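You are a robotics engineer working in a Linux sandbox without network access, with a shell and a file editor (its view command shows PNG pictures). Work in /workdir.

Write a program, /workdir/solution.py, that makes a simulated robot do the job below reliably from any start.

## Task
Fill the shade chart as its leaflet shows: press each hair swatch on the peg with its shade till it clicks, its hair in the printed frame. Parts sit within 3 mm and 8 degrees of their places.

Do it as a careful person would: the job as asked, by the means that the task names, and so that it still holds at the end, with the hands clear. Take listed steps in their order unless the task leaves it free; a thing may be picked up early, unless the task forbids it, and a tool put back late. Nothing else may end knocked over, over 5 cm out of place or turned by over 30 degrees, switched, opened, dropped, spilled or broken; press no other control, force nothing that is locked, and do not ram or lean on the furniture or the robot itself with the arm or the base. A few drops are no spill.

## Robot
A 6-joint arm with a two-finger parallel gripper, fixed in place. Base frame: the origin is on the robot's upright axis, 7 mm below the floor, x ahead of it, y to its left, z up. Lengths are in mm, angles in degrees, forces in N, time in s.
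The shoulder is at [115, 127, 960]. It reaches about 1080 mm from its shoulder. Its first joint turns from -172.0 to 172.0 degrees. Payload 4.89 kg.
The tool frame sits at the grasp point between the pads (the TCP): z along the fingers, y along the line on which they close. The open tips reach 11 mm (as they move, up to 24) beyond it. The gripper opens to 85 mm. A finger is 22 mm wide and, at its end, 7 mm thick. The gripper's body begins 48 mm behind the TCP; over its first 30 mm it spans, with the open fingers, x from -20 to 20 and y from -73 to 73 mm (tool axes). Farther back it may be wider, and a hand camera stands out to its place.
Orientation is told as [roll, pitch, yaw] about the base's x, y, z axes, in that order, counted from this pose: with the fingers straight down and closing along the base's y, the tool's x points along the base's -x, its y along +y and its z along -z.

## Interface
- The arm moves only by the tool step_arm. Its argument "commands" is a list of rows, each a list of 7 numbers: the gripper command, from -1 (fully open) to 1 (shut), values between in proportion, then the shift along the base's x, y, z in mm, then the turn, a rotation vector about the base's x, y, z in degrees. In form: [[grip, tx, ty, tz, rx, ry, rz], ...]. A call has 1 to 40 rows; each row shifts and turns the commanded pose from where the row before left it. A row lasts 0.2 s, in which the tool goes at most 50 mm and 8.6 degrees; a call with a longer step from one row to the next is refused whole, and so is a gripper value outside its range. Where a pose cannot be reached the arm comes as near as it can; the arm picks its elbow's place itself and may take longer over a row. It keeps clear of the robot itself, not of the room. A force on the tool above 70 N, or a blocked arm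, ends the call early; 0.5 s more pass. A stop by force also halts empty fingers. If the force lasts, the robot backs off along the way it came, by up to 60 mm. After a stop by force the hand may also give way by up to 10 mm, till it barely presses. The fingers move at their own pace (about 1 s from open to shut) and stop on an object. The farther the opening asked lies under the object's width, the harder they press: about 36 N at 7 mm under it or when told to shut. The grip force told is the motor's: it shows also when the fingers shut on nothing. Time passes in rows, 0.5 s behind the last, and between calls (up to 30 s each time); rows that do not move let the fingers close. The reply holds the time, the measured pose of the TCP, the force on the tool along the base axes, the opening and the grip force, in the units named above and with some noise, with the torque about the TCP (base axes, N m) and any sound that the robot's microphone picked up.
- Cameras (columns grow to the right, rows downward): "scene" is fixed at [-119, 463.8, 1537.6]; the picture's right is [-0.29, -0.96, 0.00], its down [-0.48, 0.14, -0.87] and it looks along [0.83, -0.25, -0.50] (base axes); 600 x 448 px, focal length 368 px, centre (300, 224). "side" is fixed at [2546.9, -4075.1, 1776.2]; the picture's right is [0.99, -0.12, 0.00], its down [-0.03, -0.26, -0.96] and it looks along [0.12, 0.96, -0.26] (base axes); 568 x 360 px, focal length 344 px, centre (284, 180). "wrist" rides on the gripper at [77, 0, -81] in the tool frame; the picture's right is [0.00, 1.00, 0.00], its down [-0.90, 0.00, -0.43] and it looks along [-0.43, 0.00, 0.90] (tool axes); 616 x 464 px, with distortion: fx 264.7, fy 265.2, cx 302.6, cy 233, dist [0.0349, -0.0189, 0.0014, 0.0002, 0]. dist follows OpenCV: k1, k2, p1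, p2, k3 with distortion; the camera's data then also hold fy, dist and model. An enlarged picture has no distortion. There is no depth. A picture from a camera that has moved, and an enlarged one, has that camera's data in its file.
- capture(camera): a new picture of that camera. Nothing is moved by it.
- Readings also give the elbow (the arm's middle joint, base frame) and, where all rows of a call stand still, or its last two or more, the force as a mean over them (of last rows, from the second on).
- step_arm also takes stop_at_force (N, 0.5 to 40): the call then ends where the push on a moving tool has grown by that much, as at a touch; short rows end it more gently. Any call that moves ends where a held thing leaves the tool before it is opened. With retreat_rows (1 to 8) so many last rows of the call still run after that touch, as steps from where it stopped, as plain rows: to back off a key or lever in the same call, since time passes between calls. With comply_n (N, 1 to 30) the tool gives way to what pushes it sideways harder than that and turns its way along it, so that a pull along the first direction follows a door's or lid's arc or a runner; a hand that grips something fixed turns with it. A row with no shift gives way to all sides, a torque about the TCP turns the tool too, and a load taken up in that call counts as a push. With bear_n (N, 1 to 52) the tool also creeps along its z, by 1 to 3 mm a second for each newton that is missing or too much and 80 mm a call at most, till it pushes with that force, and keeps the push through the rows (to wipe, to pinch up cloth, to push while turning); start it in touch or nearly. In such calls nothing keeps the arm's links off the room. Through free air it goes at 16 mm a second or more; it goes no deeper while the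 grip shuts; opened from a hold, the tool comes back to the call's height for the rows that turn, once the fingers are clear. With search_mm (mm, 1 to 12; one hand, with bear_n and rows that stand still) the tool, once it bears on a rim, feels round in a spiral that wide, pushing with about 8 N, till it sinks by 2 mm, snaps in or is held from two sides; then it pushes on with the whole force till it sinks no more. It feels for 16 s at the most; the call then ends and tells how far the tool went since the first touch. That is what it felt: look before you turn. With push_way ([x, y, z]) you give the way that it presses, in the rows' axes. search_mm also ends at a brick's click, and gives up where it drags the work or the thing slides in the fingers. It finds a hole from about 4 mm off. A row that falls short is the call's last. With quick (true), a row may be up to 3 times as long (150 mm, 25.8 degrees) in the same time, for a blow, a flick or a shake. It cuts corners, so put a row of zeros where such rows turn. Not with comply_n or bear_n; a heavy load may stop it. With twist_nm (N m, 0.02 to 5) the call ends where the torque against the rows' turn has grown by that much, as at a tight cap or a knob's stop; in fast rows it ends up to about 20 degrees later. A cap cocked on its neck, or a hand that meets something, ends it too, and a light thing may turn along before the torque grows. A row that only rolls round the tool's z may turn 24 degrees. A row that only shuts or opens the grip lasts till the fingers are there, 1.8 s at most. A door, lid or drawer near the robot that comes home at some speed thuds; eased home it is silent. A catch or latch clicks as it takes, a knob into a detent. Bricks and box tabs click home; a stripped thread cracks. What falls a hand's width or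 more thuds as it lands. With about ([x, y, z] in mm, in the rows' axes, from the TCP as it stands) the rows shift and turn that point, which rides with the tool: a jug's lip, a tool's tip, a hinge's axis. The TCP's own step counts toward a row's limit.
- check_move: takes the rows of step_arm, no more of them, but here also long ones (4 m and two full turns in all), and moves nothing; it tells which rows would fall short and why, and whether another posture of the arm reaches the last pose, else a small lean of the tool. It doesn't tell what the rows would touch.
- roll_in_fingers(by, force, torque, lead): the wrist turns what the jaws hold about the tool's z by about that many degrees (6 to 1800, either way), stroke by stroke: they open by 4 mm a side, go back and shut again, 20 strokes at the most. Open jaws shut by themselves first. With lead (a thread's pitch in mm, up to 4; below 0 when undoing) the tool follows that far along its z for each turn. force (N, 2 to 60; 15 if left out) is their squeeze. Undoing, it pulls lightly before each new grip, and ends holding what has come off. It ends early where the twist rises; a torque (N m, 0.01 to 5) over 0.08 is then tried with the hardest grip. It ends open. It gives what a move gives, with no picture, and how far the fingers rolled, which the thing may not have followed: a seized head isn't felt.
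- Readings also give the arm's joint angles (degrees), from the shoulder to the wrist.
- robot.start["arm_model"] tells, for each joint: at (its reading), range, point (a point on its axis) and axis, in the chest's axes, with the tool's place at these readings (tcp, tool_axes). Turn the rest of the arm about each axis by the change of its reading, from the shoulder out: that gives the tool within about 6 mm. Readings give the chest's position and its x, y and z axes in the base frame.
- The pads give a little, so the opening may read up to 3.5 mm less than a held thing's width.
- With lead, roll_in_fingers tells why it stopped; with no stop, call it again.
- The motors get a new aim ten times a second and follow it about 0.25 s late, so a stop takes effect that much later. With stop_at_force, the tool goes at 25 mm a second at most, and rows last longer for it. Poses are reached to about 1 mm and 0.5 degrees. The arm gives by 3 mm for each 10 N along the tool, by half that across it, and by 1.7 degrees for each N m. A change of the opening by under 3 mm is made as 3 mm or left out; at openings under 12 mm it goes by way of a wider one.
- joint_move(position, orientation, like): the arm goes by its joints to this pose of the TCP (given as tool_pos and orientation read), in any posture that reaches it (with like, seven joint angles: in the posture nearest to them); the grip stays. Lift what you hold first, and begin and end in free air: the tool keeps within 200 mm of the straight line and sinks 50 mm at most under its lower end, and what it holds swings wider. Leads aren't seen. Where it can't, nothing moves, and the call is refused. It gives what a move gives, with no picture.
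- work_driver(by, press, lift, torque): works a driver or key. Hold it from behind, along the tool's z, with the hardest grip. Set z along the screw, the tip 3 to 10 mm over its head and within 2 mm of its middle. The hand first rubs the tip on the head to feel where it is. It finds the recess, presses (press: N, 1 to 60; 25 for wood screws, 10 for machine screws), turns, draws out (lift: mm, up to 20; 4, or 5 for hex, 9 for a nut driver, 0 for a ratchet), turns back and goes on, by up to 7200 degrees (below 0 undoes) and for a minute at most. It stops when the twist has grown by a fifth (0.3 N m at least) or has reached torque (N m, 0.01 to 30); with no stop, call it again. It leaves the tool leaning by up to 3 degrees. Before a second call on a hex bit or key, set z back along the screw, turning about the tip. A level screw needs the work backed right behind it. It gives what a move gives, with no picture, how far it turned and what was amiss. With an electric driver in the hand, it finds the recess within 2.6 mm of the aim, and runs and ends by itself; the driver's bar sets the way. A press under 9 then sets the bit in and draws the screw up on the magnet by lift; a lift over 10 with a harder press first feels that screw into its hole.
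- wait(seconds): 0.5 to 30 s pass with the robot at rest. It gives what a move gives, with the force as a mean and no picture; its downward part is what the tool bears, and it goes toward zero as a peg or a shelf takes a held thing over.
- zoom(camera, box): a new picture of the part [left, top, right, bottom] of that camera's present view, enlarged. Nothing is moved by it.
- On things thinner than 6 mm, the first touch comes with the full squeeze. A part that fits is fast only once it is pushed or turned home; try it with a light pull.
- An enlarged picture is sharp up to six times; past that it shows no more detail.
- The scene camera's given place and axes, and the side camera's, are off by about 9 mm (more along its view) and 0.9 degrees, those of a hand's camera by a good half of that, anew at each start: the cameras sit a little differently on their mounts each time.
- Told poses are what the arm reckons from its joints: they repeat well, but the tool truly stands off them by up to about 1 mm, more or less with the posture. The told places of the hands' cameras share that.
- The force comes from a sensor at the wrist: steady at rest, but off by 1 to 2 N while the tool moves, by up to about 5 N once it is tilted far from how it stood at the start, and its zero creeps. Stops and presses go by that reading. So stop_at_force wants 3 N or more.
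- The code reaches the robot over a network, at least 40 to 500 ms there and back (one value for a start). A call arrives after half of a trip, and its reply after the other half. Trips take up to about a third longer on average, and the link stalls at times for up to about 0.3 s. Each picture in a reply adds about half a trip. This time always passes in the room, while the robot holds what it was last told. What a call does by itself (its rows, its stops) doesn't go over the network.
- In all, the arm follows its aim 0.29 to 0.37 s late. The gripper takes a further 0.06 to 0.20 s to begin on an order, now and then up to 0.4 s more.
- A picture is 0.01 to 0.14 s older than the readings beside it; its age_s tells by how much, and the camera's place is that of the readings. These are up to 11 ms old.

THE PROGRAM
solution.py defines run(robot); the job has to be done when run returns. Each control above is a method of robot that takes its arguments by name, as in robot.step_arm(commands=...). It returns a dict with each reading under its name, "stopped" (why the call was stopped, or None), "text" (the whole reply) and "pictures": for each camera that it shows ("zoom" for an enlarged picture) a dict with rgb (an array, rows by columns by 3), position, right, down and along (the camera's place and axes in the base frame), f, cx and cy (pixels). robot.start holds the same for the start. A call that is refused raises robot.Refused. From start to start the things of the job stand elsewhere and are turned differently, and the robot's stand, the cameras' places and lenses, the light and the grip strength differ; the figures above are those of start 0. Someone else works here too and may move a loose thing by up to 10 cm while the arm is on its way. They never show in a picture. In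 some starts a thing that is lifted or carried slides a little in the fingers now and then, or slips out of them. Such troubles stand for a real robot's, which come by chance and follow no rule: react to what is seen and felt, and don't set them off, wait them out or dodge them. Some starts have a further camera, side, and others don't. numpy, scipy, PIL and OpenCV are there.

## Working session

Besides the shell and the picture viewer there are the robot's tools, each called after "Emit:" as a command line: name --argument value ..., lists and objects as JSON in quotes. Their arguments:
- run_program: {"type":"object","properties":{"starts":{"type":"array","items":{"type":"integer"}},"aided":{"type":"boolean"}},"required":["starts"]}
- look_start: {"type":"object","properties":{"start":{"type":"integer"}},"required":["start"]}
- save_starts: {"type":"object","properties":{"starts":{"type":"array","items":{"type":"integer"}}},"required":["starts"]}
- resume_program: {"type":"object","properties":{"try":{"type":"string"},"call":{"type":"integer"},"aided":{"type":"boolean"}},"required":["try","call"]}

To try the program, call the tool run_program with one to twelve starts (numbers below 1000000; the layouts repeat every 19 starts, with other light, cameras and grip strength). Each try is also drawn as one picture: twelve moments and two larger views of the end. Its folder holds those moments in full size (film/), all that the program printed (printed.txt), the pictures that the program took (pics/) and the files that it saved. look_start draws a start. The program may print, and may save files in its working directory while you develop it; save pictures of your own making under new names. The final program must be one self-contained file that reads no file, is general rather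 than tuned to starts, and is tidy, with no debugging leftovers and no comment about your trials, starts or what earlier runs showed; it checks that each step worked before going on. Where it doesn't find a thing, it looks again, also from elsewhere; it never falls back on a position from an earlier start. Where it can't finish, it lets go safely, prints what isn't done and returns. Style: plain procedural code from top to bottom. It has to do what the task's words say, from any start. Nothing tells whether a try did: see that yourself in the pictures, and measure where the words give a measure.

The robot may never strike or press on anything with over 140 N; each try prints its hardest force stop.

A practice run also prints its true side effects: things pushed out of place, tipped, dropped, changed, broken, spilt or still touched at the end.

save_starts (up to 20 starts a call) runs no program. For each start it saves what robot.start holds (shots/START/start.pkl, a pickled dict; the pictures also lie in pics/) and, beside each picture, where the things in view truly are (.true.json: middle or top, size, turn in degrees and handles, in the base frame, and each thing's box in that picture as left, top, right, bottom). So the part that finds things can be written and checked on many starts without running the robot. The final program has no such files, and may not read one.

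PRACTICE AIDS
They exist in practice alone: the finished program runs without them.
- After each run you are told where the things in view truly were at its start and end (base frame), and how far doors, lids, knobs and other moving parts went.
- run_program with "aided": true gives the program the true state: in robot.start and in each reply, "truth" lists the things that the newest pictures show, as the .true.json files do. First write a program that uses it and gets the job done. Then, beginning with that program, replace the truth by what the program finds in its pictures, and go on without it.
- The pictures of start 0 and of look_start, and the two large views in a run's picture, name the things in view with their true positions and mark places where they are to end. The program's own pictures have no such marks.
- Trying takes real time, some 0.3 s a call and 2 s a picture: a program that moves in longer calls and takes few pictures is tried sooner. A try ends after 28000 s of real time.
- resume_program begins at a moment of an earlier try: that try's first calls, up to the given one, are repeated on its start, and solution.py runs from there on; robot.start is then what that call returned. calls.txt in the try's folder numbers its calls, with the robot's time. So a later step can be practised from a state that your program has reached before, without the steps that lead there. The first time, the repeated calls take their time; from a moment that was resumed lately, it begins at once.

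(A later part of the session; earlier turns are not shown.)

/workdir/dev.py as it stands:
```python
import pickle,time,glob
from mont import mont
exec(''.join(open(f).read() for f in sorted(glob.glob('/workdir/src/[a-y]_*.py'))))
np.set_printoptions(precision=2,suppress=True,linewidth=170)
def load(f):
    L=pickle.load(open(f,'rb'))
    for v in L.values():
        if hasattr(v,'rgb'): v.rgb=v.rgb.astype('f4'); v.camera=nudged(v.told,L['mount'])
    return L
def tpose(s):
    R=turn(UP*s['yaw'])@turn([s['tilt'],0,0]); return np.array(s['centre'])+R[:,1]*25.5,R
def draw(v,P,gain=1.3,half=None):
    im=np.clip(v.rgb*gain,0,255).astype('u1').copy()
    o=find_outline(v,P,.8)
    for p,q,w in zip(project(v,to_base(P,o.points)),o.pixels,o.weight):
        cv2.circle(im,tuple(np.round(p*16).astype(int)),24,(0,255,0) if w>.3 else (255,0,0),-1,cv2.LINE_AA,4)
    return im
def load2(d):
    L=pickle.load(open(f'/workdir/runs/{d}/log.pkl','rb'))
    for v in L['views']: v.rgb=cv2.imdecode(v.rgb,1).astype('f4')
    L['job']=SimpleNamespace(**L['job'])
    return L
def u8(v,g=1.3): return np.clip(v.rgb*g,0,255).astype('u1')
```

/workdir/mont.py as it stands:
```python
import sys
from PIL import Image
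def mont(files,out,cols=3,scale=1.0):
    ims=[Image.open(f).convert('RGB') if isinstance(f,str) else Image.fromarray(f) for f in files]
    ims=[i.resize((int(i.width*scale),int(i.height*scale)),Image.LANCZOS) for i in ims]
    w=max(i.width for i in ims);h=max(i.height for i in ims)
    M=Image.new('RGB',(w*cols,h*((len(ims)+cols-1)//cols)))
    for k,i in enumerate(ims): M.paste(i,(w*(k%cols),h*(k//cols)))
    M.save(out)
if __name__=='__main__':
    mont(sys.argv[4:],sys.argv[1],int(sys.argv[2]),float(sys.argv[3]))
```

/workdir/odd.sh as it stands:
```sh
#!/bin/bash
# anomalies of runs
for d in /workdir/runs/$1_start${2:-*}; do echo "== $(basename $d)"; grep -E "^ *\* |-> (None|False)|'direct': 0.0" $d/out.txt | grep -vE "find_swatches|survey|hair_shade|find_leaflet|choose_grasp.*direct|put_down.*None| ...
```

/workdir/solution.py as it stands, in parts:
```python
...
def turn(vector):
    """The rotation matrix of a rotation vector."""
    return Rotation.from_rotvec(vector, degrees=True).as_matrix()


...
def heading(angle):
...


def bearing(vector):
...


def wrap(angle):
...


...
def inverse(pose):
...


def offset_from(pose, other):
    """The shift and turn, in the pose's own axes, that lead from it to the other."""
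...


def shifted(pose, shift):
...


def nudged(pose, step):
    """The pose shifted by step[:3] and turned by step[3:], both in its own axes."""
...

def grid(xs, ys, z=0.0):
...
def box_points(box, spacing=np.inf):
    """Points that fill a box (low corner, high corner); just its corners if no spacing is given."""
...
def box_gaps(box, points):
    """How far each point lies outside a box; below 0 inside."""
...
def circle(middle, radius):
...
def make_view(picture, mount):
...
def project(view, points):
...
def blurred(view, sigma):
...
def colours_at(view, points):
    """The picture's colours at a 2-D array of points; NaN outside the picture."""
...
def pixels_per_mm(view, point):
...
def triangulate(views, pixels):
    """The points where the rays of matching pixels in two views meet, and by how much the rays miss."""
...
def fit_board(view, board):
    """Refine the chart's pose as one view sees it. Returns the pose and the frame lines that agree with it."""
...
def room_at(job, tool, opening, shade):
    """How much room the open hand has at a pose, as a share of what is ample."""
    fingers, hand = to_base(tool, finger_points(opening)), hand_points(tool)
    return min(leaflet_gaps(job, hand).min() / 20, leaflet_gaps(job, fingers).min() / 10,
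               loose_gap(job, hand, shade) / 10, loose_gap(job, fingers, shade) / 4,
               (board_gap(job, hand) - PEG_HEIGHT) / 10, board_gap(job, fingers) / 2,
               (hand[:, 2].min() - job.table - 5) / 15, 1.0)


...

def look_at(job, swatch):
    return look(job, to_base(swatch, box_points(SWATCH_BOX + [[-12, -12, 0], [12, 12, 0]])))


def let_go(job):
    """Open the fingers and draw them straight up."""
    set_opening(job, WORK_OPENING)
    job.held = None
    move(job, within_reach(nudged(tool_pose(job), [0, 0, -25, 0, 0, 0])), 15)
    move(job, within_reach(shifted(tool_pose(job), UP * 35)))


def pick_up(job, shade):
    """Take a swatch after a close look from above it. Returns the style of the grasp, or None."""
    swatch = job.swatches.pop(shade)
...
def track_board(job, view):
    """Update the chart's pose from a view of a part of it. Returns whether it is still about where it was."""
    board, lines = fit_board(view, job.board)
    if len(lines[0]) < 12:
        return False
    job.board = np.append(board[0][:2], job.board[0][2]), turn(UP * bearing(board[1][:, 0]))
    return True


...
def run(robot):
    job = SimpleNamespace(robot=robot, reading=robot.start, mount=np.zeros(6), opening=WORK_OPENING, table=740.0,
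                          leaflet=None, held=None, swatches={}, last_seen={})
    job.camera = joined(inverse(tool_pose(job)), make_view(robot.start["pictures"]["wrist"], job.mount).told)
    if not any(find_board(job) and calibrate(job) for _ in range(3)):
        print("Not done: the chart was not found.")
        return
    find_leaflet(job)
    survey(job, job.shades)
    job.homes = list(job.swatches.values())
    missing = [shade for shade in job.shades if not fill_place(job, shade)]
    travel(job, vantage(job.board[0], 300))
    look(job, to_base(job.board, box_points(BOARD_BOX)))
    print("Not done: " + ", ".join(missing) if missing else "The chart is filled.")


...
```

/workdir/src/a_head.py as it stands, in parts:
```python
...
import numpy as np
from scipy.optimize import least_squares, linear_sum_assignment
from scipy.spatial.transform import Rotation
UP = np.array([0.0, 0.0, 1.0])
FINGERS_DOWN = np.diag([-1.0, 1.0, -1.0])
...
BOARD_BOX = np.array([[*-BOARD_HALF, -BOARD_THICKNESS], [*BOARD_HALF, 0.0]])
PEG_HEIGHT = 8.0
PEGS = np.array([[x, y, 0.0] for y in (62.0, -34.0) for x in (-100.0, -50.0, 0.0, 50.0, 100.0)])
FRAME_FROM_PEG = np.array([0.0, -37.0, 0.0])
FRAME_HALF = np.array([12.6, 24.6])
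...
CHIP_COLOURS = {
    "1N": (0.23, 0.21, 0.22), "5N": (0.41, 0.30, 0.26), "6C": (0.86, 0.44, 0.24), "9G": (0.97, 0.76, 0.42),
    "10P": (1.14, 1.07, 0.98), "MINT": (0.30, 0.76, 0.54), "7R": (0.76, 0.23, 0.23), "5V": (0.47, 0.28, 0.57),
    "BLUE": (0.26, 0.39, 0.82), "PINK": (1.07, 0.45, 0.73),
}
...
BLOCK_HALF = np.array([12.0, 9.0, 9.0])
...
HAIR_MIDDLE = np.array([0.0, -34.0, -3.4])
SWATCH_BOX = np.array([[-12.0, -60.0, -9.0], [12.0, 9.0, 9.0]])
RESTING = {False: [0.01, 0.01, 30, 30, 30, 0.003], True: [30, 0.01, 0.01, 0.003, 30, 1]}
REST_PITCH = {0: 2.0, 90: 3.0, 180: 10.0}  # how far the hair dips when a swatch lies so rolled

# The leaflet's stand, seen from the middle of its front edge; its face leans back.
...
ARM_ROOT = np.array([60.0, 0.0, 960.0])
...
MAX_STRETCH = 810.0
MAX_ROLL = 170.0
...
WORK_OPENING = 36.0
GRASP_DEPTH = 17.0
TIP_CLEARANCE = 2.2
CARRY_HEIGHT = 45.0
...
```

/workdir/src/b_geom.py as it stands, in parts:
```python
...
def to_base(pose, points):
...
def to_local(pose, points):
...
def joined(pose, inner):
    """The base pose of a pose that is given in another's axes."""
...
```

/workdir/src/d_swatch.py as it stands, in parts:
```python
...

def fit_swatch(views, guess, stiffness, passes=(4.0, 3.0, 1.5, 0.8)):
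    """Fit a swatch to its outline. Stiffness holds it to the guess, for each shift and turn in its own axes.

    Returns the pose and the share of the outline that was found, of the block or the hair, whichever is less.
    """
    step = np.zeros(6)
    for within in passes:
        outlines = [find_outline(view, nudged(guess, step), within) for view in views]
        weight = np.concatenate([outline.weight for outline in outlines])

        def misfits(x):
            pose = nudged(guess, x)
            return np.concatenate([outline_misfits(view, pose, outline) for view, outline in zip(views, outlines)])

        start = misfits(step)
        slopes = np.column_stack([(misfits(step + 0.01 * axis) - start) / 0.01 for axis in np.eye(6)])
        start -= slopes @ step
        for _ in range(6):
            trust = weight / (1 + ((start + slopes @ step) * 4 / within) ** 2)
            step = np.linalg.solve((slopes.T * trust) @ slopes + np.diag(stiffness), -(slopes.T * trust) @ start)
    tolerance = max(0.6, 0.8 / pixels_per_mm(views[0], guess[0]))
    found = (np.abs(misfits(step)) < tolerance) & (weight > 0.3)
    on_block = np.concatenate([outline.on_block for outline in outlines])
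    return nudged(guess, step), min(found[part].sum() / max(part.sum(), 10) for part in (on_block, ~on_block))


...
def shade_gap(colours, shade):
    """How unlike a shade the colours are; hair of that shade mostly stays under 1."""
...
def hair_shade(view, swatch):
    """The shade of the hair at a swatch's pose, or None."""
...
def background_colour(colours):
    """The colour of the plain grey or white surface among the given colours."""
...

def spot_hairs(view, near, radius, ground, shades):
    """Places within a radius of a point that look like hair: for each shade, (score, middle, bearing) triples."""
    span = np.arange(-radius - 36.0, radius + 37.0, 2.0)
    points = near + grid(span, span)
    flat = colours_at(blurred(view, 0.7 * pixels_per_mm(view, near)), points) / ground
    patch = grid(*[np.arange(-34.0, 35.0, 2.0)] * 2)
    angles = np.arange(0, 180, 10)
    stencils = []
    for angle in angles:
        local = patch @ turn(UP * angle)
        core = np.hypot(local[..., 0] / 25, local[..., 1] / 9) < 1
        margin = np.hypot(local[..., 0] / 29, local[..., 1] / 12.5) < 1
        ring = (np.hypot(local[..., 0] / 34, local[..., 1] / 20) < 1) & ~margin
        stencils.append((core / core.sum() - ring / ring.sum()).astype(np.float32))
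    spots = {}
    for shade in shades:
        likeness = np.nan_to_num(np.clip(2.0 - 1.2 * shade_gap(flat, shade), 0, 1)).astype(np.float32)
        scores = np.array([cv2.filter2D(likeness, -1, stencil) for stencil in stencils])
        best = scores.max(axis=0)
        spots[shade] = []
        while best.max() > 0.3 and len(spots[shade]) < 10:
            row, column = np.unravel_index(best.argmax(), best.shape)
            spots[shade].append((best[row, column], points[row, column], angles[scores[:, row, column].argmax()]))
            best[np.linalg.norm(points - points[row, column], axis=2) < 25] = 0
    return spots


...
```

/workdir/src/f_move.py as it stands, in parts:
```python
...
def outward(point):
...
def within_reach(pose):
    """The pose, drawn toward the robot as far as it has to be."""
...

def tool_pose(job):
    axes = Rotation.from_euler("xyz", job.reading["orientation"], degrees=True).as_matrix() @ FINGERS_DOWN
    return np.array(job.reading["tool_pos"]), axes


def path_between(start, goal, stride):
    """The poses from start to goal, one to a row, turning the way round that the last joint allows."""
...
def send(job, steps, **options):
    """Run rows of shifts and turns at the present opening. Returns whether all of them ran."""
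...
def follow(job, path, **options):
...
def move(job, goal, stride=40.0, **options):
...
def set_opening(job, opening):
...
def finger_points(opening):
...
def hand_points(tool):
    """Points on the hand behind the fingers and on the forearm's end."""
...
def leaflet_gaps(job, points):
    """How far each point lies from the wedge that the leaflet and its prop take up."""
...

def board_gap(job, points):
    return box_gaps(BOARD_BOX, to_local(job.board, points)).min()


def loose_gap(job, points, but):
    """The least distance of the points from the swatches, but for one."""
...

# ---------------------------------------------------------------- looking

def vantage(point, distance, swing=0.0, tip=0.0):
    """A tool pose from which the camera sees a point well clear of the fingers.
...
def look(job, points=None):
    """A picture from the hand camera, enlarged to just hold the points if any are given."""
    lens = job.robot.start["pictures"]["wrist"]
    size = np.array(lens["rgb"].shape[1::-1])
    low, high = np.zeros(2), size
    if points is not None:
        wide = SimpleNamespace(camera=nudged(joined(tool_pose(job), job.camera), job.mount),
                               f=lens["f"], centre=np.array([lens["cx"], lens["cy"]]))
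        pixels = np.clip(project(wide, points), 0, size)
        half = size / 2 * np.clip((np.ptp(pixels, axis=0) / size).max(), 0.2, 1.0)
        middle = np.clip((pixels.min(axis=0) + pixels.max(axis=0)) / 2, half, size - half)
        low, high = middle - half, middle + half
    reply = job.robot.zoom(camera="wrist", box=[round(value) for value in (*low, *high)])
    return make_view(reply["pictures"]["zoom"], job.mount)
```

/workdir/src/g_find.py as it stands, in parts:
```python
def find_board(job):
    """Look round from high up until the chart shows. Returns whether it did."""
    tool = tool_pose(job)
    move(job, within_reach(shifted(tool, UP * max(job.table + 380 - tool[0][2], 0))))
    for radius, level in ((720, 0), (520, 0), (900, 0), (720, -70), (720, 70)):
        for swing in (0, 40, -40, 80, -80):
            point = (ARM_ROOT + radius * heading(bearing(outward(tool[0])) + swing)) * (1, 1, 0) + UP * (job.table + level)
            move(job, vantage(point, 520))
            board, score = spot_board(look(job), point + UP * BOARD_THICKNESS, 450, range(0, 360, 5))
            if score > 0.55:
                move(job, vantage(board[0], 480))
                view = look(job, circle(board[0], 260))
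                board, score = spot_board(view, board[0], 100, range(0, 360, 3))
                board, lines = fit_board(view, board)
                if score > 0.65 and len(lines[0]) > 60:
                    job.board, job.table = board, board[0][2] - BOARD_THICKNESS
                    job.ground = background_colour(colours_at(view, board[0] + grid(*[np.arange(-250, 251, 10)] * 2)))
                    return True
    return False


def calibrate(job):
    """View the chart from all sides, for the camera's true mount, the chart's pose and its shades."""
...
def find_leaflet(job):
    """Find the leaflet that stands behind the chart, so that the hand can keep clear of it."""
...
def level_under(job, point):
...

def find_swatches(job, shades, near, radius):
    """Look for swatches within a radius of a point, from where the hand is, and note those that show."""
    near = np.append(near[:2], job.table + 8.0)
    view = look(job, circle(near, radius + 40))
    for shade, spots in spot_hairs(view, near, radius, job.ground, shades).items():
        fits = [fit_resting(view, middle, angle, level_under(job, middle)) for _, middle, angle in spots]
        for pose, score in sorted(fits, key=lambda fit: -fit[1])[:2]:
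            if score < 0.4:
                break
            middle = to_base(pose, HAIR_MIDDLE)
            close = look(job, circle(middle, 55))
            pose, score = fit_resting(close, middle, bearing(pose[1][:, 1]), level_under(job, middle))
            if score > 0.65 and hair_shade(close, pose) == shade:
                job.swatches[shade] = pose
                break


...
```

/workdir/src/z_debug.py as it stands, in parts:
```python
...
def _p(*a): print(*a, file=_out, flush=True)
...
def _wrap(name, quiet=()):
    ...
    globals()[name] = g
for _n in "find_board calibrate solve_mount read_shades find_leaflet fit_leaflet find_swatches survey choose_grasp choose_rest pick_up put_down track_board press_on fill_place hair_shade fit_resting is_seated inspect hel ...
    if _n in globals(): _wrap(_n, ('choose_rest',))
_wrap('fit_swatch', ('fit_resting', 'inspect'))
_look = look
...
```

```bash
cd /workdir && cat > t8.py <<'E'
from dev import *
import os,sys
E=[]
for d in sorted(glob.glob(f'runs/{sys.argv[1]}_*')):
    L=load2(os.path.basename(d))
    for v in L['views']:
        if v.held and v.truth:
            P=joined(v.tool,v.held); c=to_base(P,[0,-25.5,0])
            t=min([t for t in v.truth if t['name']=='hair swatch'],key=lambda t:np.linalg.norm(t['centre']-c))
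            e=to_local(P,t['centre'])+[0,25.5,0]; tilt=np.degrees(np.arccos(P[1][2,2]))
            if 'press_on' in v.where: E.append([*e,t['tilt']-tilt])
            if np.abs(e).max()>2.2 or abs(t['tilt']-tilt)>3: print(d[5:],v.n,v.where[-1],e,t['tilt'],round(tilt,1))
print(np.percentile(E,[5,25,50,75,95],axis=0))
E
python3 t8.py 013; sed -n 74,84p runs/013_start18/calls.txt | cut -c1-200; sed -n 142,148p runs/013_start6/calls.txt | cut -c1-200; grep -A6 "press_on  7R" runs/013_start6/out.txt | cut -c1-200;  ./odd.sh 013 11 >/dev/null; grep -B4 "pick_up  1N -> None" runs/013_start11/out.txt runs/013_start3/out.txt | cut -c20-220
```

```text
013_start1 25 pick_up [0.07 0.12 0.05] 2 6.0
013_start10 40 pick_up [ 0.18 -0.08  0.66] 5 12.4
013_start10 50 press_on [-0.1   0.32 -3.13] 2 0.1
013_start10 51 press_on [-0.1   0.32 -3.13] 2 0.1
013_start10 55 press_on [ 0.37 -0.3  -3.88] 3 0.1
013_start10 56 press_on [ 0.37 -0.3  -3.88] 3 0.1
013_start10 75 press_on [-0.01  0.17 -4.01] 3 0.1
013_start10 76 press_on [-0.01  0.17 -4.01] 3 0.1
013_start11 67 pick_up [-0.41  0.26  0.71] 2 15.5
013_start12 43 pick_up [-0.39 -0.86 -0.53] 2 15.0
013_start18 36 press_on [  1.88   1.48 -23.78] 11 0.3
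013_start18 37 press_on [ 11.1    1.87 -27.77] 26 0.3
013_start18 63 press_on [ 0.61  0.15 -2.43] 2 0.2
013_start18 64 press_on [ 0.61  0.15 -2.43] 2 0.2
[[-0.73 -0.94 -1.19 -0.39]
 [-0.29 -0.35 -0.36 -0.2 ]
 [ 0.05  0.09 -0.07  0.63]
 [ 0.45  0.46  0.29  0.8 ]
 [ 1.03  1.06  0.8   1.69]]
74 93.2 s step_arm
75 94.5 s step_arm
76 94.5 s zoom
77 95.9 s step_arm
78 98.5 s step_arm
79 98.5 s zoom
80 98.7 s zoom
81 99.2 s step_arm
82 116.9 s step_arm
83 118.7 s step_arm
84 119.8 s step_arm
142 242.9 s step_arm
143 244.5 s step_arm
144 244.7 s zoom
145 246.2 s step_arm
146 250.9 s step_arm
147 252.5 s step_arm
148 253.7 s step_arm
  press_on  7R -> False [0.1s]
    choose_rest  7R -> <[219.5 590.2 743.7] y-167.9 up[0.   0.03 1.  ]> [0.2s]
    * call 186 329.8 [219.7, 590.9, 785.5] [0.0, 0.0, -168.1] [0.3, 0.8, -0.7] 23.9 44.8 ["stopped in row 6: the force on the tool changed by as much as was asked; the commanded pose now lies on the r
  put_down  7R -> None [0.2s]
    fit_resting view75 [264.08 560.98 742.38] 20 734.38 -> (<[232.7 544.5 743.7] y-153.7 up[-0.    0.03  1.  ]>, 0.27) [0.1s]
    fit_resting view75 [228.08 752.98 742.38] 100 748.38 -> (<[234.6 720.4 757.6] y-79.1 up[0.   0.03 1.  ]>, 0.19) [0.1s]
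  find_swatches  ['7R'] [220.08 590.98 768.63] 130 -> None [0.2s]
t.txt-survey  ['1N', '5N', '6C', '9G', '10P', 'MINT', '7R', '5V', 'BLUE', 'PINK'] -> None [9.2s]
t.txt-  survey  ['1N'] 30 -> None [0.0s]
t.txt-    choose_grasp  1N <[147.1 586.3 772.8] y98.3 up[-0.    0.03  1.  ]> -> {'pitch': 0.0, 'roll': 0.0, 'spin': 0.0, 'opening': 36.0, 'direct': 1.0, 'cost': 0.0} [0.0s]
t.txt-    fit_swatch ['view32'] <[147.1 586.3 772.8] y98.3 up[-0.    0.03  1.  ]> [0.01, 0.01, 30, 30, 30, 0.003] -> (<[147.9 587.  772.8] y99.9 up[0.   0.03 1.  ]>, 0.49) [0.0s]
t.txt:  pick_up  1N -> None [0.0s]

t.txt-    find_swatches  ['1N'] [ 63.21 859.78 763.54] 190 -> None [0.8s]
t.txt-  survey  ['1N'] 30 -> None [0.8s]
t.txt-    choose_grasp  1N <[-131.2  706.2  758.8] y-52.4 up[0.   0.03 1.  ]> -> {'pitch': 0.0, 'roll': 0.0, 'spin': 0.0, 'opening': 36.0, 'direct': 1.0, 'cost': 0.0} [0.0s]
t.txt-    fit_swatch ['view38'] <[-131.2  706.2  758.8] y-52.4 up[0.   0.03 1.  ]> [0.01, 0.01, 30, 30, 30, 0.003] -> (<[-130.5  705.4  758.9] y-53.5 up[-0.    0.03  1.  ]>, 0.10) [0.0s]
t.txt:  pick_up  1N -> None [0.0s]

.txt-survey  ['1N', '5N', '6C', '9G', '10P', 'MINT', '7R', '5V', 'BLUE', 'PINK'] -> None [10.0s]
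.txt-  survey  ['1N'] 30 -> None [0.0s]
.txt-    choose_grasp  1N <[523.8 793.  749.4] y-117.0 up[-0.    0.03  1.  ]> -> {'pitch': -3.0, 'roll': 0.0, 'spin': 0.0, 'opening': 36.0, 'direct': 1.0, 'cost': 3.0} [0.0s]
.txt-    fit_swatch ['view27'] <[523.8 793.  749.4] y-117.0 up[-0.    0.03  1.  ]> [0.01, 0.01, 30, 30, 30, 0.003] -> (<[523.9 792.2 749.4] y-117.3 up[-0.    0.03  1.  ]>, 0.00) [0.0s]
.txt:  pick_up  1N -> None [0.0s]
```

```bash
cd /workdir && python3 - <<'E'
s=open('src/a_head.py').read()
s=s.replace("RESTING = {False: [0.01, 0.01, 30, 30, 30, 0.003], True: [30, 0.01, 0.01, 0.003, 30, 1]}\n","")
s=s.replace("REST_PITCH = {0: 2.0, 90: 3.0, 180: 10.0}  # how far the hair dips when a swatch lies so rolled\n","")
s=s.replace("from scipy.optimize","from scipy.linalg import block_diag\nfrom scipy.optimize")
s=s.replace("PEG_HEIGHT = 8.0\n","PEG_HEIGHT = 8.0\nPEG_BOX = np.array([[-6.0, -3.0, 0.0], [6.0, 3.0, PEG_HEIGHT]])\n")
s=s.replace("SWATCH_BOX = np.array([[-12.0, -60.0, -9.0], [12.0, 9.0, 9.0]])\n","""BLOCK_BOX = np.array([-BLOCK_HALF, BLOCK_HALF])
HAIR_BOX = np.array([[-11.0, -60.0, -9.0], [11.0, -9.0, 2.4]])
SWATCH_BOX = np.array([[-12.0, -60.0, -9.0], [12.0, 9.0, 9.0]])
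""")
open('src/a_head.py','w').write(s)

s=open('src/d_swatch.py').read()
s=s.replace('''def fit_swatch(views, guess, stiffness, passes=(4.0, 3.0, 1.5, 0.8)):
    """Fit a swatch to its outline. Stiffness holds it to the guess, for each shift and turn in its own axes.
''','''def fit_swatch(views, guess, stiffness, passes=(4.0, 3.0, 1.5, 0.8)):
    """Fit a swatch to its outline. The stiffness matrix resists its shifts and turns, in its own axes.
''').replace("+ np.diag(stiffness), -","+ stiffness, -")
s=s[:s.index('def spot_hairs')]+'''def spot_hairs(view, near, radius, shades):
    """Places within a radius of a point that look like hair: for each shade, (score, middle, bearing) triples."""
    points = near + grid(*[np.arange(-radius - 40.0, radius + 41.0, 2.0)] * 2)
    flat = colours_at(blurred(view, 0.7 * pixels_per_mm(view, near)), points)
    flat /= cv2.medianBlur(np.where(np.isnan(flat), np.median(view.rgb, axis=(0, 1)), flat).astype(np.uint8), 41) + 0.5
    patch = grid(*[np.arange(-34.0, 35.0, 2.0)] * 2)
    angles = np.arange(0, 180, 6)
    stencils = []
    for angle in angles:
        local = patch @ turn(UP * angle)
        core = np.maximum(1 - (local[..., 0] / 27) ** 4 - (local[..., 1] / 9) ** 2, 0)
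        margin = np.hypot(local[..., 0] / 29, local[..., 1] / 12.5) < 1
        ring = (np.hypot(local[..., 0] / 34, local[..., 1] / 20) < 1) & ~margin
        stencils.append((core / core.sum() - ring / ring.sum()).astype(np.float32))
    spots = {}
    for shade in shades:
        likeness = np.nan_to_num(np.clip(2.0 - 1.2 * shade_gap(flat, shade), 0, 1)).astype(np.float32)
        scores = np.array([cv2.filter2D(likeness, -1, stencil) for stencil in stencils])
        best = scores.max(axis=0) * (np.abs(points - near).max(axis=2) <= radius)
        spots[shade] = []
        while best.max() > 0.25 and len(spots[shade]) < 10:
            row, column = np.unravel_index(best.argmax(), best.shape)
            spots[shade].append((best[row, column], points[row, column], angles[scores[:, row, column].argmax()]))
            best[np.linalg.norm(points - points[row, column], axis=2) < 30] = 0
    return spots


def swatch_pose(middle, angle, dip, roll):
    """A swatch with its hair's middle at a point: headed at an angle, its hair dipping, rolled about its length."""
    axes = turn(UP * (angle - 90)) @ turn([dip, 0, 0]) @ turn([0, roll, 0])
    return middle - axes @ HAIR_MIDDLE, axes


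def resting_pose(middle, angle, roll, level):
    """A swatch that lies on a level with its hair's middle over a point."""
    swatch = swatch_pose(middle, angle, np.interp(abs(roll), (0, 90, 180), (2, 3, 10)), roll)
    return shifted(swatch, UP * (level - to_base(swatch, box_points(BLOCK_BOX))[:, 2].min()))


def fit_level(view, guess):
    """Fit a swatch that may only slide and turn on its level."""
    upward = np.outer(guess[1][2], guess[1][2])
    sideways = np.eye(3) - upward
    return fit_swatch([view], guess, block_diag(30 * upward + 0.01 * sideways, 0.003 * upward + 30 * sideways))


def best_first(fits):
    return sorted(fits, key=lambda fit: -fit[1])


def fit_resting(view, middle, angle, level, rolls=(0,)):
    """The best fit of a swatch that lies on a level, either way round, with its hair over a point."""
    return best_first(fit_level(view, resting_pose(middle, angle + way, roll, level))
                      for way in (0, 180, -12, 168, 12, 192) for roll in rolls)[0]


def fit_any_pose(views, middle, angle):
    """The best fit to two views of a swatch that lies any way up, with its hair's middle near a point."""
    loose = np.diag([0.01, 0.01, 0.01, 0.002, 0.002, 0.002])
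    rough = best_first(fit_swatch(views, swatch_pose(middle, angle + way, dip, roll), loose, (6.0, 4.0, 2.0))
                       for way in (0, 180) for dip in (-18, 3, 24) for roll in range(0, 360, 45))
    guesses = [nudged(pose, [0, 0, 0, 0, roll, 0]) for pose, _ in rough[:4] for roll in range(0, 360, 90)]
    return best_first(fit_swatch(views, guess, loose, (4.0, 3.0, 2.0, 1.5, 0.8)) for guess in guesses)[0]
'''
open('src/d_swatch.py','w').write(s)

s=open('src/f_move.py').read()
a=s.index('def board_gap'); b=s.index('# ---------------------------------------------------------------- looking')
s=s[:a]+'''def loose_gap(job, points):
    """The least distance of the points from the chart, its pegs and the swatches."""
    on_board = to_local(job.board, points)
    gaps = [box_gaps(box, to_local(pose, points)) for pose in job.swatches.values() for box in (BLOCK_BOX, HAIR_BOX)]
    return min(map(np.min, [box_gaps(BOARD_BOX, on_board), box_gaps(PEG_BOX, on_board[:, None] - PEGS), *gaps]))


def raised(pose, points, level):
    """The pose, raised as far as brings the points above a level."""
    return shifted(pose, UP * max(level - points[:, 2].min(), 0.0))


def travel(job, goal):
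    """Go to a pose above the loose things, round or over the leaflet if that is in the way."""
    start = tool_pose(job)
    low_parts = finger_points(job.opening)
    detours = [(60, 0), (120, 0), (180, 0)]
    if job.held:
        low_parts = np.vstack([low_parts, to_base(job.held, box_points(SWATCH_BOX))])
    else:
        detours += [(120, 180), (-500, 340)]

    def gap(path):
        return min(leaflet_gaps(job, np.vstack([hand_points(tool), to_base(tool, low_parts)])).min() for tool in path)

    def aside(pose, ahead, above):
        back = job.leaflet[1][:, 1] * max(to_local(job.leaflet, pose[0])[1] + ahead, 0)
        return within_reach(raised(shifted(pose, -back), pose[0][None], job.table + above))

    best = path_between(start, goal, 40.0)
    for detour in detours:
        if gap(best) >= min(30.0, gap([start, goal]) - 2.0):
            break
        stops = [start, aside(start, *detour), aside(goal, *detour), goal]
        path = [start] + [pose for a, b in zip(stops, stops[1:]) for pose in path_between(a, b, 40.0)[1:]]
        best = max(best, path, key=gap)
    return follow(job, best)


'''+s[b:]
s+='''

def look_at(job, swatch):
    return look(job, to_base(swatch, box_points(SWATCH_BOX + [[-12, -12, 0], [12, 12, 0]])))


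def go_to_see(job, point, distance, swing=0.0, tip=0.0):
    """Go to a vantage of a point, farther off than asked if the leaflet is too near."""
    for extra in range(0, 300, 25):
        tool = vantage(point, distance + extra, swing, tip)
        if leaflet_gaps(job, np.vstack([hand_points(tool), to_base(tool, finger_points(job.opening))])).min() > 30:
            break
    return travel(job, tool)
'''
open('src/f_move.py','w').write(s)

s=open('src/g_find.py').read()
s=s.replace("""                    job.ground = background_colour(colours_at(view, board[0] + grid(*[np.arange(-250, 251, 10)] * 2)))
""","")
s=s[:s.index('def find_swatches')]+'''def table_parts(job):
    """The middles of the parts of the table that are searched, those round the chart first."""
    rings = [(260, angle) for angle in range(60, 301, 60)] + [(0, 0)] + [(480, angle) for angle in range(330, 0, -43)]
    points = [job.board[0] + radius * heading(bearing(outward(job.board[0])) + angle) for radius, angle in rings]
    return [point for point in points if 380 < np.hypot(*(point - ARM_ROOT)[:2]) < 1150]


def look_for_hair(job, shades, near, radius):
    near = np.append(near[:2], job.table + 10.0)
    view = look(job, circle(near, radius + 20))
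    return view, spot_hairs(view, near, radius, shades)


def note_swatches(job, shades, near, radius):
    """Note the swatches of these shades that lie face up on the table within a radius of a point."""
    view, spots = look_for_hair(job, shades, near, radius)
    for shade in shades:
        fits = best_first(fit_resting(view, middle, angle, job.table)
                          for _, middle, angle in spots[shade] if level_under(job, middle) == job.table)
        for swatch in [swatch for swatch, score in fits[:2] if score > 0.45]:
            middle = to_base(swatch, HAIR_MIDDLE)
            close = look(job, circle(middle, 55))
            swatch, score = fit_resting(close, middle, bearing(swatch[1][:, 1]), job.table)
            if score > 0.7 and hair_shade(close, swatch) == shade:
                job.swatches[shade] = swatch
                break


def survey(job):
    """Look over the table part by part until all swatches are known."""
    for point in table_parts(job):
        missing = [shade for shade in job.shades if shade not in job.swatches]
        if missing:
            go_to_see(job, point, 480)
            note_swatches(job, missing, point, 220)


def inspect(job, shade, middle, swing):
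    """The pose of the swatch whose hair seems to be at a point, from a close look from two sides; or None."""
    views, pixels, headings = [], [], []
    for side in (-50, 50):
        go_to_see(job, middle, 230, swing + side, 15)
        views.append(look(job, circle(middle, 65)))
        for _, spot, angle in spot_hairs(views[-1], middle, 24, [shade])[shade][:1]:
            pixels.append(project(views[-1], spot))
            headings.append(heading(2 * angle))
        if len(pixels) < len(views):
            return None
    swatch, score = fit_any_pose(views, triangulate(views, pixels)[0], bearing(sum(headings)) / 2)
    plausible = score > 0.55 and 6 < swatch[0][2] - job.table < 60
    return swatch if plausible and shade in [hair_shade(view, swatch) for view in views] else None


def search_for(job, shade):
    """Find a swatch that may lie any way up: where it was last seen, then all over the table."""
    last = job.last_seen.get(shade)
    looks = [] if last is None else [(last, 330, 150, swing) for swing in (0, 40, -40)]
    for point, distance, radius, swing in looks + [(point, 480, 220, 20) for point in table_parts(job)]:
        go_to_see(job, np.append(point[:2], job.table), distance, swing)
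        view, spots = look_for_hair(job, [shade], point, radius)
        fits = [(middle, likeness + fit_resting(view, middle, angle, level_under(job, middle), (0, 90, -90))[1])
                for likeness, middle, angle in spots[shade]]
        for middle in [middle for middle, merit in best_first(fits)[:2] if merit > 0.7]:
            swatch = inspect(job, shade, np.append(middle[:2], level_under(job, middle) + 10), swing)
            if swatch:
                job.swatches[shade] = swatch
                return True
    return False
'''
open('src/g_find.py','w').write(s)
E
cat > src/h_work.py <<'E'


# ---------------------------------------------------------------- planning

def seat_pose(job, shade):
    return nudged(job.board, [*(PEGS[job.shades.index(shade)] + UP * BLOCK_HALF[2]), 0, 0, 0])


def roll_of(swatch):
    """The side that a swatch lies on most nearly: 0 is face up, 180 face down."""
    return int(wrap(90 * round(bearing([swatch[1][2, 2], -swatch[1][2, 0]]) / 90)))


def carried(job, tool, held):
    """The tool's pose, raised so that the swatch in it clears all that lies about."""
    return raised(tool, to_base(joined(tool, held), box_points(SWATCH_BOX)), job.table + CARRY_HEIGHT)


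def can_work_at(job, tool, held):
    postures = map(arm_posture, (tool, carried(job, tool, held)))
    return all(stretch < MAX_STRETCH and abs(last) < MAX_ROLL for stretch, _, last in postures)


def room_at(job, tool, opening):
    """How much room the open hand has at a pose, as a share of what is ample."""
    fingers = to_base(tool, finger_points(opening))
    room = min(loose_gap(job, fingers) / 4, leaflet_gaps(job, fingers).min() / 10, 1.0)
    if room <= 0:
        return room
    hand = hand_points(tool)
    return min(room, (loose_gap(job, hand) - 3) / 10, (leaflet_gaps(job, hand).min() - 3) / 20,
               (hand[:, 2].min() - job.table - 3) / 15)


def grasp_style(pitch=0, roll=0, spin=0, opening=WORK_OPENING, rise=0, along=0):
    """A way to take a block: the tool's angles, the opening, and how far above and beyond its middle."""
    cost = (abs(pitch) + 1.5 * abs(roll) + min(abs(spin), 9 + abs(wrap(spin - 180)))
            + WORK_OPENING - opening + rise + abs(along))
    return SimpleNamespace(pitch=pitch, roll=roll, spin=spin, opening=opening, rise=rise, along=along, cost=cost)


def grasp_pose(job, swatch, style):
    """The tool's pose for taking a swatch, the swatch's pose in the shut hand, and how far the shutting turns it."""
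    across = swatch[1] @ turn([0, -roll_of(swatch), 0])[:, 0]
    lengthwise = turn(UP * (bearing(across) + 90))
    axes = lengthwise @ turn(UP * style.spin) @ turn([style.roll, 0, 0]) @ turn([0, -style.pitch, 0]) @ FINGERS_DOWN
    tool = to_base(swatch, [0, style.along, 0]) - (GRASP_DEPTH + style.rise) * axes[:, 2], axes
    tool = raised(tool, to_base(tool, finger_points(style.opening)), level_under(job, swatch[0]) + TIP_CLEARANCE)
    position, own = joined(inverse(tool), swatch)
    squaring = np.degrees(np.cross(across @ axes, [0, np.sign(across @ axes[:, 1]), 0]))
    return tool, (position * (1, 0, 1), turn(squaring) @ own), np.linalg.norm(squaring)


def choose_grasp(job, shade):
    """The best way to take a swatch, or None. With a direct grasp it can also be pressed on its peg."""
    swatch = job.swatches[shade]
    on_side = abs(roll_of(swatch)) == 90
    openings, rises = ((30, 24), (10, 14)) if on_side else ((36, 30), (0, 8))
    styles = [grasp_style(pitch, roll, spin, opening, rise, along)
              for pitch in {*range(-18, 19, 3), *range(-48, 49, 6)} for roll in range(-30, 31, 5)
              for spin in (0, 8, -8, 180) for opening in openings for rise in rises for along in (0, 10, -10)]
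    best = None
    for style in sorted(styles, key=lambda style: style.cost):
        if best and style.cost >= best.cost:
            break
        tool, held, skew = grasp_pose(job, swatch, style)
        if skew > 21 or not can_work_at(job, tool, held):
            continue
        pressing = joined(seat_pose(job, shade), inverse(held))
        style.direct = (not (style.roll or style.along or style.spin == 180) and abs(swatch[1][2, 0]) < 0.1
                        and pressing[1][2, 2] < -0.94 and can_work_at(job, pressing, held))
        style.cost += skew + 25 * (not style.direct)
        if best and style.cost >= best.cost:
            continue
        room = room_at(job, tool, style.opening)
        style.cost += 50 * (1 - room)
        if room > 0.1 and (not best or style.cost < best.cost):
            best = style
    return best


def choose_rest(job, roll, opening):
    """The tool's pose for laying the held swatch, so rolled, on a free and handy spot of the table; or None."""
    spots = np.unique((job.homes[:, None] + job.homes).reshape(-1, 3) / 2, axis=0)
    body = box_points(SWATCH_BOX + [[-25, -5, 0], [25, 10, 0]], 15)
    best = np.inf, None
    for spot in spots:
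        for angle in range(-140, 141, 20):
            swatch = resting_pose(spot, bearing(outward(spot)) + angle, roll, job.table + 0.5)
            flat = resting_pose(spot, bearing(outward(spot)) + angle, 0, job.table)
            tool = joined(swatch, inverse(job.held))
            tool = raised(tool, to_base(tool, finger_points(opening)), job.table + 1.5)
            again, held, _ = grasp_pose(job, flat, grasp_style())
            if not (can_work_at(job, tool, job.held) and can_work_at(job, shifted(again, 20 * outward(spot)), held)):
                continue
            room = min(loose_gap(job, to_base(flat, body)) / 15, 1.0)
            if room > 0:
                room = min(room, room_at(job, tool, opening), room_at(job, again, WORK_OPENING))
            overhang = np.linalg.norm((hand_points(tool) - job.board[0])[:, :2], axis=1).max()
            cost = overhang + 0.5 * np.linalg.norm(spot - job.reading["tool_pos"]) + 400 * (1 - room)
            if room > 0 and cost < best[0]:
                best = cost, tool
    return best[1]


# ---------------------------------------------------------------- handling

def holds_block(job):
    return job.opening == 0 and 14.0 < job.reading["width"] < 30.0


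def let_go(job, opening=WORK_OPENING):
    """Open the fingers and draw them away."""
    if holds_block(job):
        set_opening(job, opening)
    job.held = None
    move(job, within_reach(nudged(tool_pose(job), [0, 0, -30, 0, 0, 0])), 10)
    job.opening = WORK_OPENING
    move(job, within_reach(shifted(tool_pose(job), UP * 35)))


def lift(job):
    return move(job, carried(job, tool_pose(job), job.held), 15) and holds_block(job)


def pick_up(job, shade, style):
    """Take a swatch after a last look from close above it. Returns whether it is lifted."""
    swatch = job.swatches.pop(shade)
    job.last_seen[shade] = swatch[0]
    job.opening = style.opening
    hover = nudged(grasp_pose(job, swatch, style)[0], [-45 * (style.spin == 180), 0, -65, 0, 0, 0])
    if not travel(job, within_reach(raised(hover, to_base(hover, finger_points(style.opening)), job.table + 60))):
        return False
    view = look_at(job, swatch)
    swatch, score = fit_level(view, swatch)
    if score < 0.45 or hair_shade(view, swatch) != shade:
        return False
    tool, held, _ = grasp_pose(job, swatch, style)
    if move(job, within_reach(nudged(tool, [0, 0, -32, 0, 0, 0])), 20) and move(job, tool, 4, stop_at_force=6):
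        set_opening(job, 0)
    if not holds_block(job):
        return False
    job.held = shifted(held, to_local(tool_pose(job), tool[0]) * (1, 0, 1))
    return lift(job)


def put_down(job, roll):
    """Bring the held swatch down on a free spot. One that lay on its side is tilted so that it tips face up."""
    for lean, opening in ([(roll * 42 / 90, 26), (roll, 30)] if abs(roll) == 90 else [(roll, WORK_OPENING)]):
        tool = choose_rest(job, lean, opening)
        if tool:
            if travel(job, carried(job, tool, job.held)) and move(job, shifted(tool, 8 * UP), 5, stop_at_force=4):
                move(job, tool, 2, stop_at_force=4)
            return opening
    move(job, shifted(tool_pose(job), -CARRY_HEIGHT * UP), 3, stop_at_force=4)
    return WORK_OPENING


def check_hold(job):
    """Measure how the swatch now sits in the fingers. Returns whether it is still square enough to press on."""
    tool = tool_pose(job)
    taken = joined(tool, job.held)
    view = look_at(job, taken)
    fits = [fit_swatch([view], nudged(taken, [0, 0, -slid, dip, 0, 0]), np.diag([1, 3, 0.3, 0.1, 30, 30]))
            for slid in (0, 4, 8) for dip in (0, -12, 12)]
    swatch, score = fits[0] if fits[0][1] > best_first(fits)[0][1] - 0.1 else best_first(fits)[0]
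    if score < 0.4:
        return False
    job.held = joined(inverse(tool), swatch)
    return abs(offset_from(taken, swatch)[3]) < 8


def track_board(job, view):
    """Update the chart's pose from a view of a part of it. Returns whether it is still about where it was."""
    board, lines = fit_board(view, job.board)
    if len(lines[0]) < 12:
        return False
    job.board = np.append(board[0][:2], job.board[0][2]), turn(UP * bearing(board[1][:, 0]))
    return True


def press_on(job, shade):
    """Carry the held swatch to its peg and press it on. Returns whether it went home."""
    seat = seat_pose(job, shade)
    if not (travel(job, carried(job, joined(seat, inverse(job.held)), job.held)) and check_hold(job)):
        return False
    if not track_board(job, look(job, to_base(seat, [[-120, -65, -9], [120, -65, -9], [0, -10, -9]]))):
        return False
    axes = tool_pose(job)[1]
    axes = turn(UP * wrap(bearing(job.board[1][:, 0]) - bearing(axes @ job.held[1][:, 0]))) @ axes
    tool = seat_pose(job, shade)[0] - axes @ job.held[0], axes
    if not move(job, shifted(tool, UP * (PEG_HEIGHT + 1.5)), 5, stop_at_force=5):
        return False
    send(job, np.zeros((10, 6)), bear_n=35, search_mm=3, push_way=[0, 0, -1])
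    clicked = "heard" in job.reading["text"]
    if not clicked and holds_block(job) and job.reading["tool_pos"][2] < tool[0][2] + PEG_HEIGHT / 2:
        send(job, np.zeros((15, 6)), bear_n=50, push_way=[0, 0, -1])
        clicked = "heard" in job.reading["text"]
    return job.reading["tool_pos"][2] < tool[0][2] + (PEG_HEIGHT / 2 if clicked else 1.0) and holds_block(job)


def is_seated(job, shade):
    seat = seat_pose(job, shade)
    view = look_at(job, seat)
    swatch, score = fit_level(view, seat)
    return score > 0.4 and hair_shade(view, swatch) == shade


def fill_place(job, shade):
    """Get one swatch onto its peg, by way of a free spot where it can't be taken there at once."""
    for _ in range(10):
        if shade not in job.swatches and not search_for(job, shade):
            return False
        roll = roll_of(job.swatches[shade])
        style = choose_grasp(job, shade)
        if not style:
            return False
        lifted = pick_up(job, shade, style)
        pressed = lifted and style.direct and press_on(job, shade)
        opening = put_down(job, roll) if not pressed and holds_block(job) and lift(job) else WORK_OPENING
        if job.held:
            job.last_seen[shade] = joined(tool_pose(job), job.held)[0]
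        let_go(job, opening)
        if pressed and is_seated(job, shade):
            job.swatches[shade] = seat_pose(job, shade)
            return True
    return False


def run(robot):
    job = SimpleNamespace(robot=robot, reading=robot.start, mount=np.zeros(6), opening=WORK_OPENING, table=740.0,
                          leaflet=None, held=None, swatches={}, last_seen={})
    job.camera = joined(inverse(tool_pose(job)), make_view(robot.start["pictures"]["wrist"], job.mount).told)
    if not any(find_board(job) and calibrate(job) for _ in range(3)):
        print("Not done: the chart was not found.")
        return
    find_leaflet(job)
    survey(job)
    job.homes = np.array([to_base(swatch, HAIR_MIDDLE) for swatch in job.swatches.values()])
    missing = [shade for shade in job.shades if not fill_place(job, shade)]
    travel(job, vantage(job.board[0], 300))
    look(job, to_base(job.board, box_points(BOARD_BOX)))
    print("Not done: " + ", ".join(missing) if missing else "The chart is filled.")
E
python3 - <<'E'
s=open('/workdir/src/z_debug.py').read()
s=s.replace("hair_shade fit_resting is_seated inspect held_as_taken press_home refind_board tumble","is_seated inspect check_hold refind_board note_swatches search_for fit_any_pose turn_over drag_free")
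s=s.replace("_wrap('fit_swatch', ('fit_resting', 'inspect'))","_wrap('fit_resting'); _wrap('fit_level', ('fit_resting',)); _wrap('hair_shade')")
open('/workdir/src/z_debug.py','w').write(s)
E
cat > src_drop.py <<'E'


# ---- development only: open the fingers on the way, to practise recovery
_rng = np.random.default_rng(int(time.time()))
_dropped = set()
_press = press_on
def press_on(job, shade):
    if shade not in _dropped and _rng.random() < DROP_P:
        _dropped.add(shade)
        goal = carried(job, joined(seat_pose(job, shade), inverse(job.held)), job.held)
        path = path_between(tool_pose(job), goal, 10.0)
        k = min(len(path) - 1, int(len(path) * _rng.uniform(0.4, 1.2)))
        if travel(job, within_reach(shifted(path[k], _rng.normal(0, 3, 3) * (1, 1, 0)))):
            set_opening(job, 50); set_opening(job, 0)
            _p('    * DROPPED', shade, to_local(job.board, job.reading['tool_pos']), 'call', _calls[0])
        return False
    return _press(job, shade)
E
cat > build.sh <<'E'
#!/bin/bash
cd /workdir
if [ "$1" = final ]; then cat src/[a-y]_*.py > solution.py; else cat src/[a-z]_*.py > solution.py; fi
if [ "$1" = drop ]; then cat src_drop.py >> solution.py; echo "DROP_P = ${2:-1}" >> solution.py; fi
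python3 -c "import solution" && wc -l solution.py
E
cat > t7.py <<'E'
from dev import *
import os
R={s:[] for s in CHIP_COLOURS}; F={s:[] for s in CHIP_COLOURS}
for d in sorted(glob.glob('runs/013_*')):
    L=load2(os.path.basename(d)); J=L['job']; home={}
    for e in L['ev']:
        if e[0]=='choose_grasp' and e[3][0] not in home: home[e[3][0]]=e[3][1]
    if 'start8' in d: home['10P']=tpose(dict(centre=[661,791,747],yaw=-70,tilt=2))
    if 'start11' in d: home['1N']=tpose(dict(centre=[440,737,758],yaw=-17,tilt=2))
    pts=[e[3][0] for e in L['ev'] if e[0]=='find_swatches' and e[1]==('survey',)]
    vs=[v for v in L['views'] if v.where==('survey','find_swatches') and v.f<700]
    for v,p in list(zip(vs,pts))[:5]:
        near=np.r_[p[:2],J.table+10]; S=spot_hairs(v,near,220,list(home))
        for s,P in home.items():
            m=to_base(P,HAIR_MIDDLE); q=project(v,m)
            if np.abs(m-near).max()<215 and 40<q[0]<576 and 40<q[1]<410:
                hit=[(sc,k,abs(wrap(2*(a-bearing(P[1][:,1])))/2),np.linalg.norm((mm-m)[:2]),fit_resting(v,mm,a,J.table)[1]) for k,(sc,mm,a) in enumerate(S[s]) if np.linalg.norm(mm-m)<15]
                if not hit: print('miss',d,v.n,s,len(S[s]))
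                else: R[s].append(hit[0])
            F[s].append(sum(np.linalg.norm(mm-m)>15 for sc,mm,a in S[s]))
for s in R:
    a=np.array(R[s]); print(s.ljust(5),len(a),*[np.percentile(a[:,k],[0,50,100]) for k in range(5)],np.mean(F[s]).round(1))
E
python3 t7.py; ./build.sh drop 1
```

```text
1N    13 [0.78 0.89 0.99] [0. 0. 0.] [0.59 2.02 4.94] [0.62 1.65 3.2 ] [0.83 0.96 0.98] 8.3
5N    20 [0.86 0.96 0.99] [0. 0. 0.] [0.04 2.79 5.96] [0.12 1.   4.26] [0.45 0.82 1.  ] 0.2
6C    15 [0.85 0.96 0.99] [0. 0. 0.] [0.75 2.06 8.06] [0.63 1.61 3.65] [0.68 0.88 0.98] 0.3
9G    23 [0.9  0.97 1.  ] [0. 0. 0.] [0.02 1.4  6.04] [0.39 1.89 8.26] [0.45 0.84 1.  ] 1.0
10P   19 [0.81 0.86 0.91] [0. 0. 0.] [0.38 2.19 4.96] [1.13 2.88 7.21] [0.4  0.86 1.  ] 9.6
MINT  18 [0.88 0.93 0.98] [0. 0. 0.] [0.04 1.63 7.75] [0.38 2.54 6.65] [0.73 0.9  1.  ] 0.5
7R    21 [0.86 0.95 0.99] [0. 0. 0.] [0.12 2.06 6.12] [0.48 1.9  3.59] [0.4  0.83 1.  ] 0.4
5V    18 [0.88 0.96 0.98] [0. 0. 0.] [0.29 1.49 6.65] [0.26 1.69 3.15] [0.51 0.86 0.98] 0.5
BLUE  15 [0.85 0.93 0.97] [0. 0. 0.] [0.58 1.33 5.47] [0.67 2.49 3.7 ] [0.42 0.92 1.  ] 0.4
PINK  23 [0.93 0.99 0.99] [0. 0. 0.] [0.03 1.98 5.27] [0.27 1.78 3.95] [0.45 0.83 1.  ] 0.5
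1180 solution.py
```

```bash
cd /workdir && python3 - <<'E'
s=open('src/d_swatch.py').read()
s=s.replace("len(spots[shade]) < 10","len(spots[shade]) < 6").replace("(0, 180, -12, 168, 12, 192)","(0, 180, -8, 172, 8, 188)")
open('src/d_swatch.py','w').write(s)
s=open('src/g_find.py').read()
a=s.index('def look_for_hair'); b=s.index('def survey')
s=s[:a]+'''def likely_hairs(job, shades, near, radius, rolls):
    """Look round a point. For each shade, up to two (swatch pose, merit) pairs, the likeliest first."""
    near = np.append(near[:2], job.table + 10.0)
    view = look(job, circle(near, radius + 20))
    found = {}
    for shade, spots in spot_hairs(view, near, radius, shades).items():
        merits = [likeness + fit_resting(view, middle, angle, level_under(job, middle), rolls)[1]
                  for likeness, middle, angle in spots]
        found[shade] = best_first((spot[1:], merit) for spot, merit in zip(spots, merits))[:2]
    return found


def note_swatches(job, shades, near, radius):
    """Note the swatches of these shades that lie face up on the table within a radius of a point."""
    for shade, hairs in likely_hairs(job, shades, near, radius, (0,)).items():
        for middle, angle in [hair for hair, merit in hairs if merit > 1.1]:
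            close = look(job, circle(middle, 55))
            swatch, score = fit_resting(close, middle, angle, job.table)
            if score > 0.7 and hair_shade(close, swatch) == shade and level_under(job, swatch[0]) == job.table:
                job.swatches[shade] = swatch
                break


'''+s[b:]
a=s.index('        view, spots = look_for_hair(job, [shade]'); b=s.index('            swatch = inspect(')
s=s[:a]+'''        hairs = likely_hairs(job, [shade], point, radius, (0, 90, -90))[shade]
        for middle, _ in [hair for hair, merit in hairs if merit > 0.7]:
'''+s[b:]
s=s.replace("up to two (swatch pose, merit) pairs","up to two ((middle, bearing), merit) pairs")
open('src/g_find.py','w').write(s)
E
./build.sh drop 1
```

```text
1180 solution.py
```

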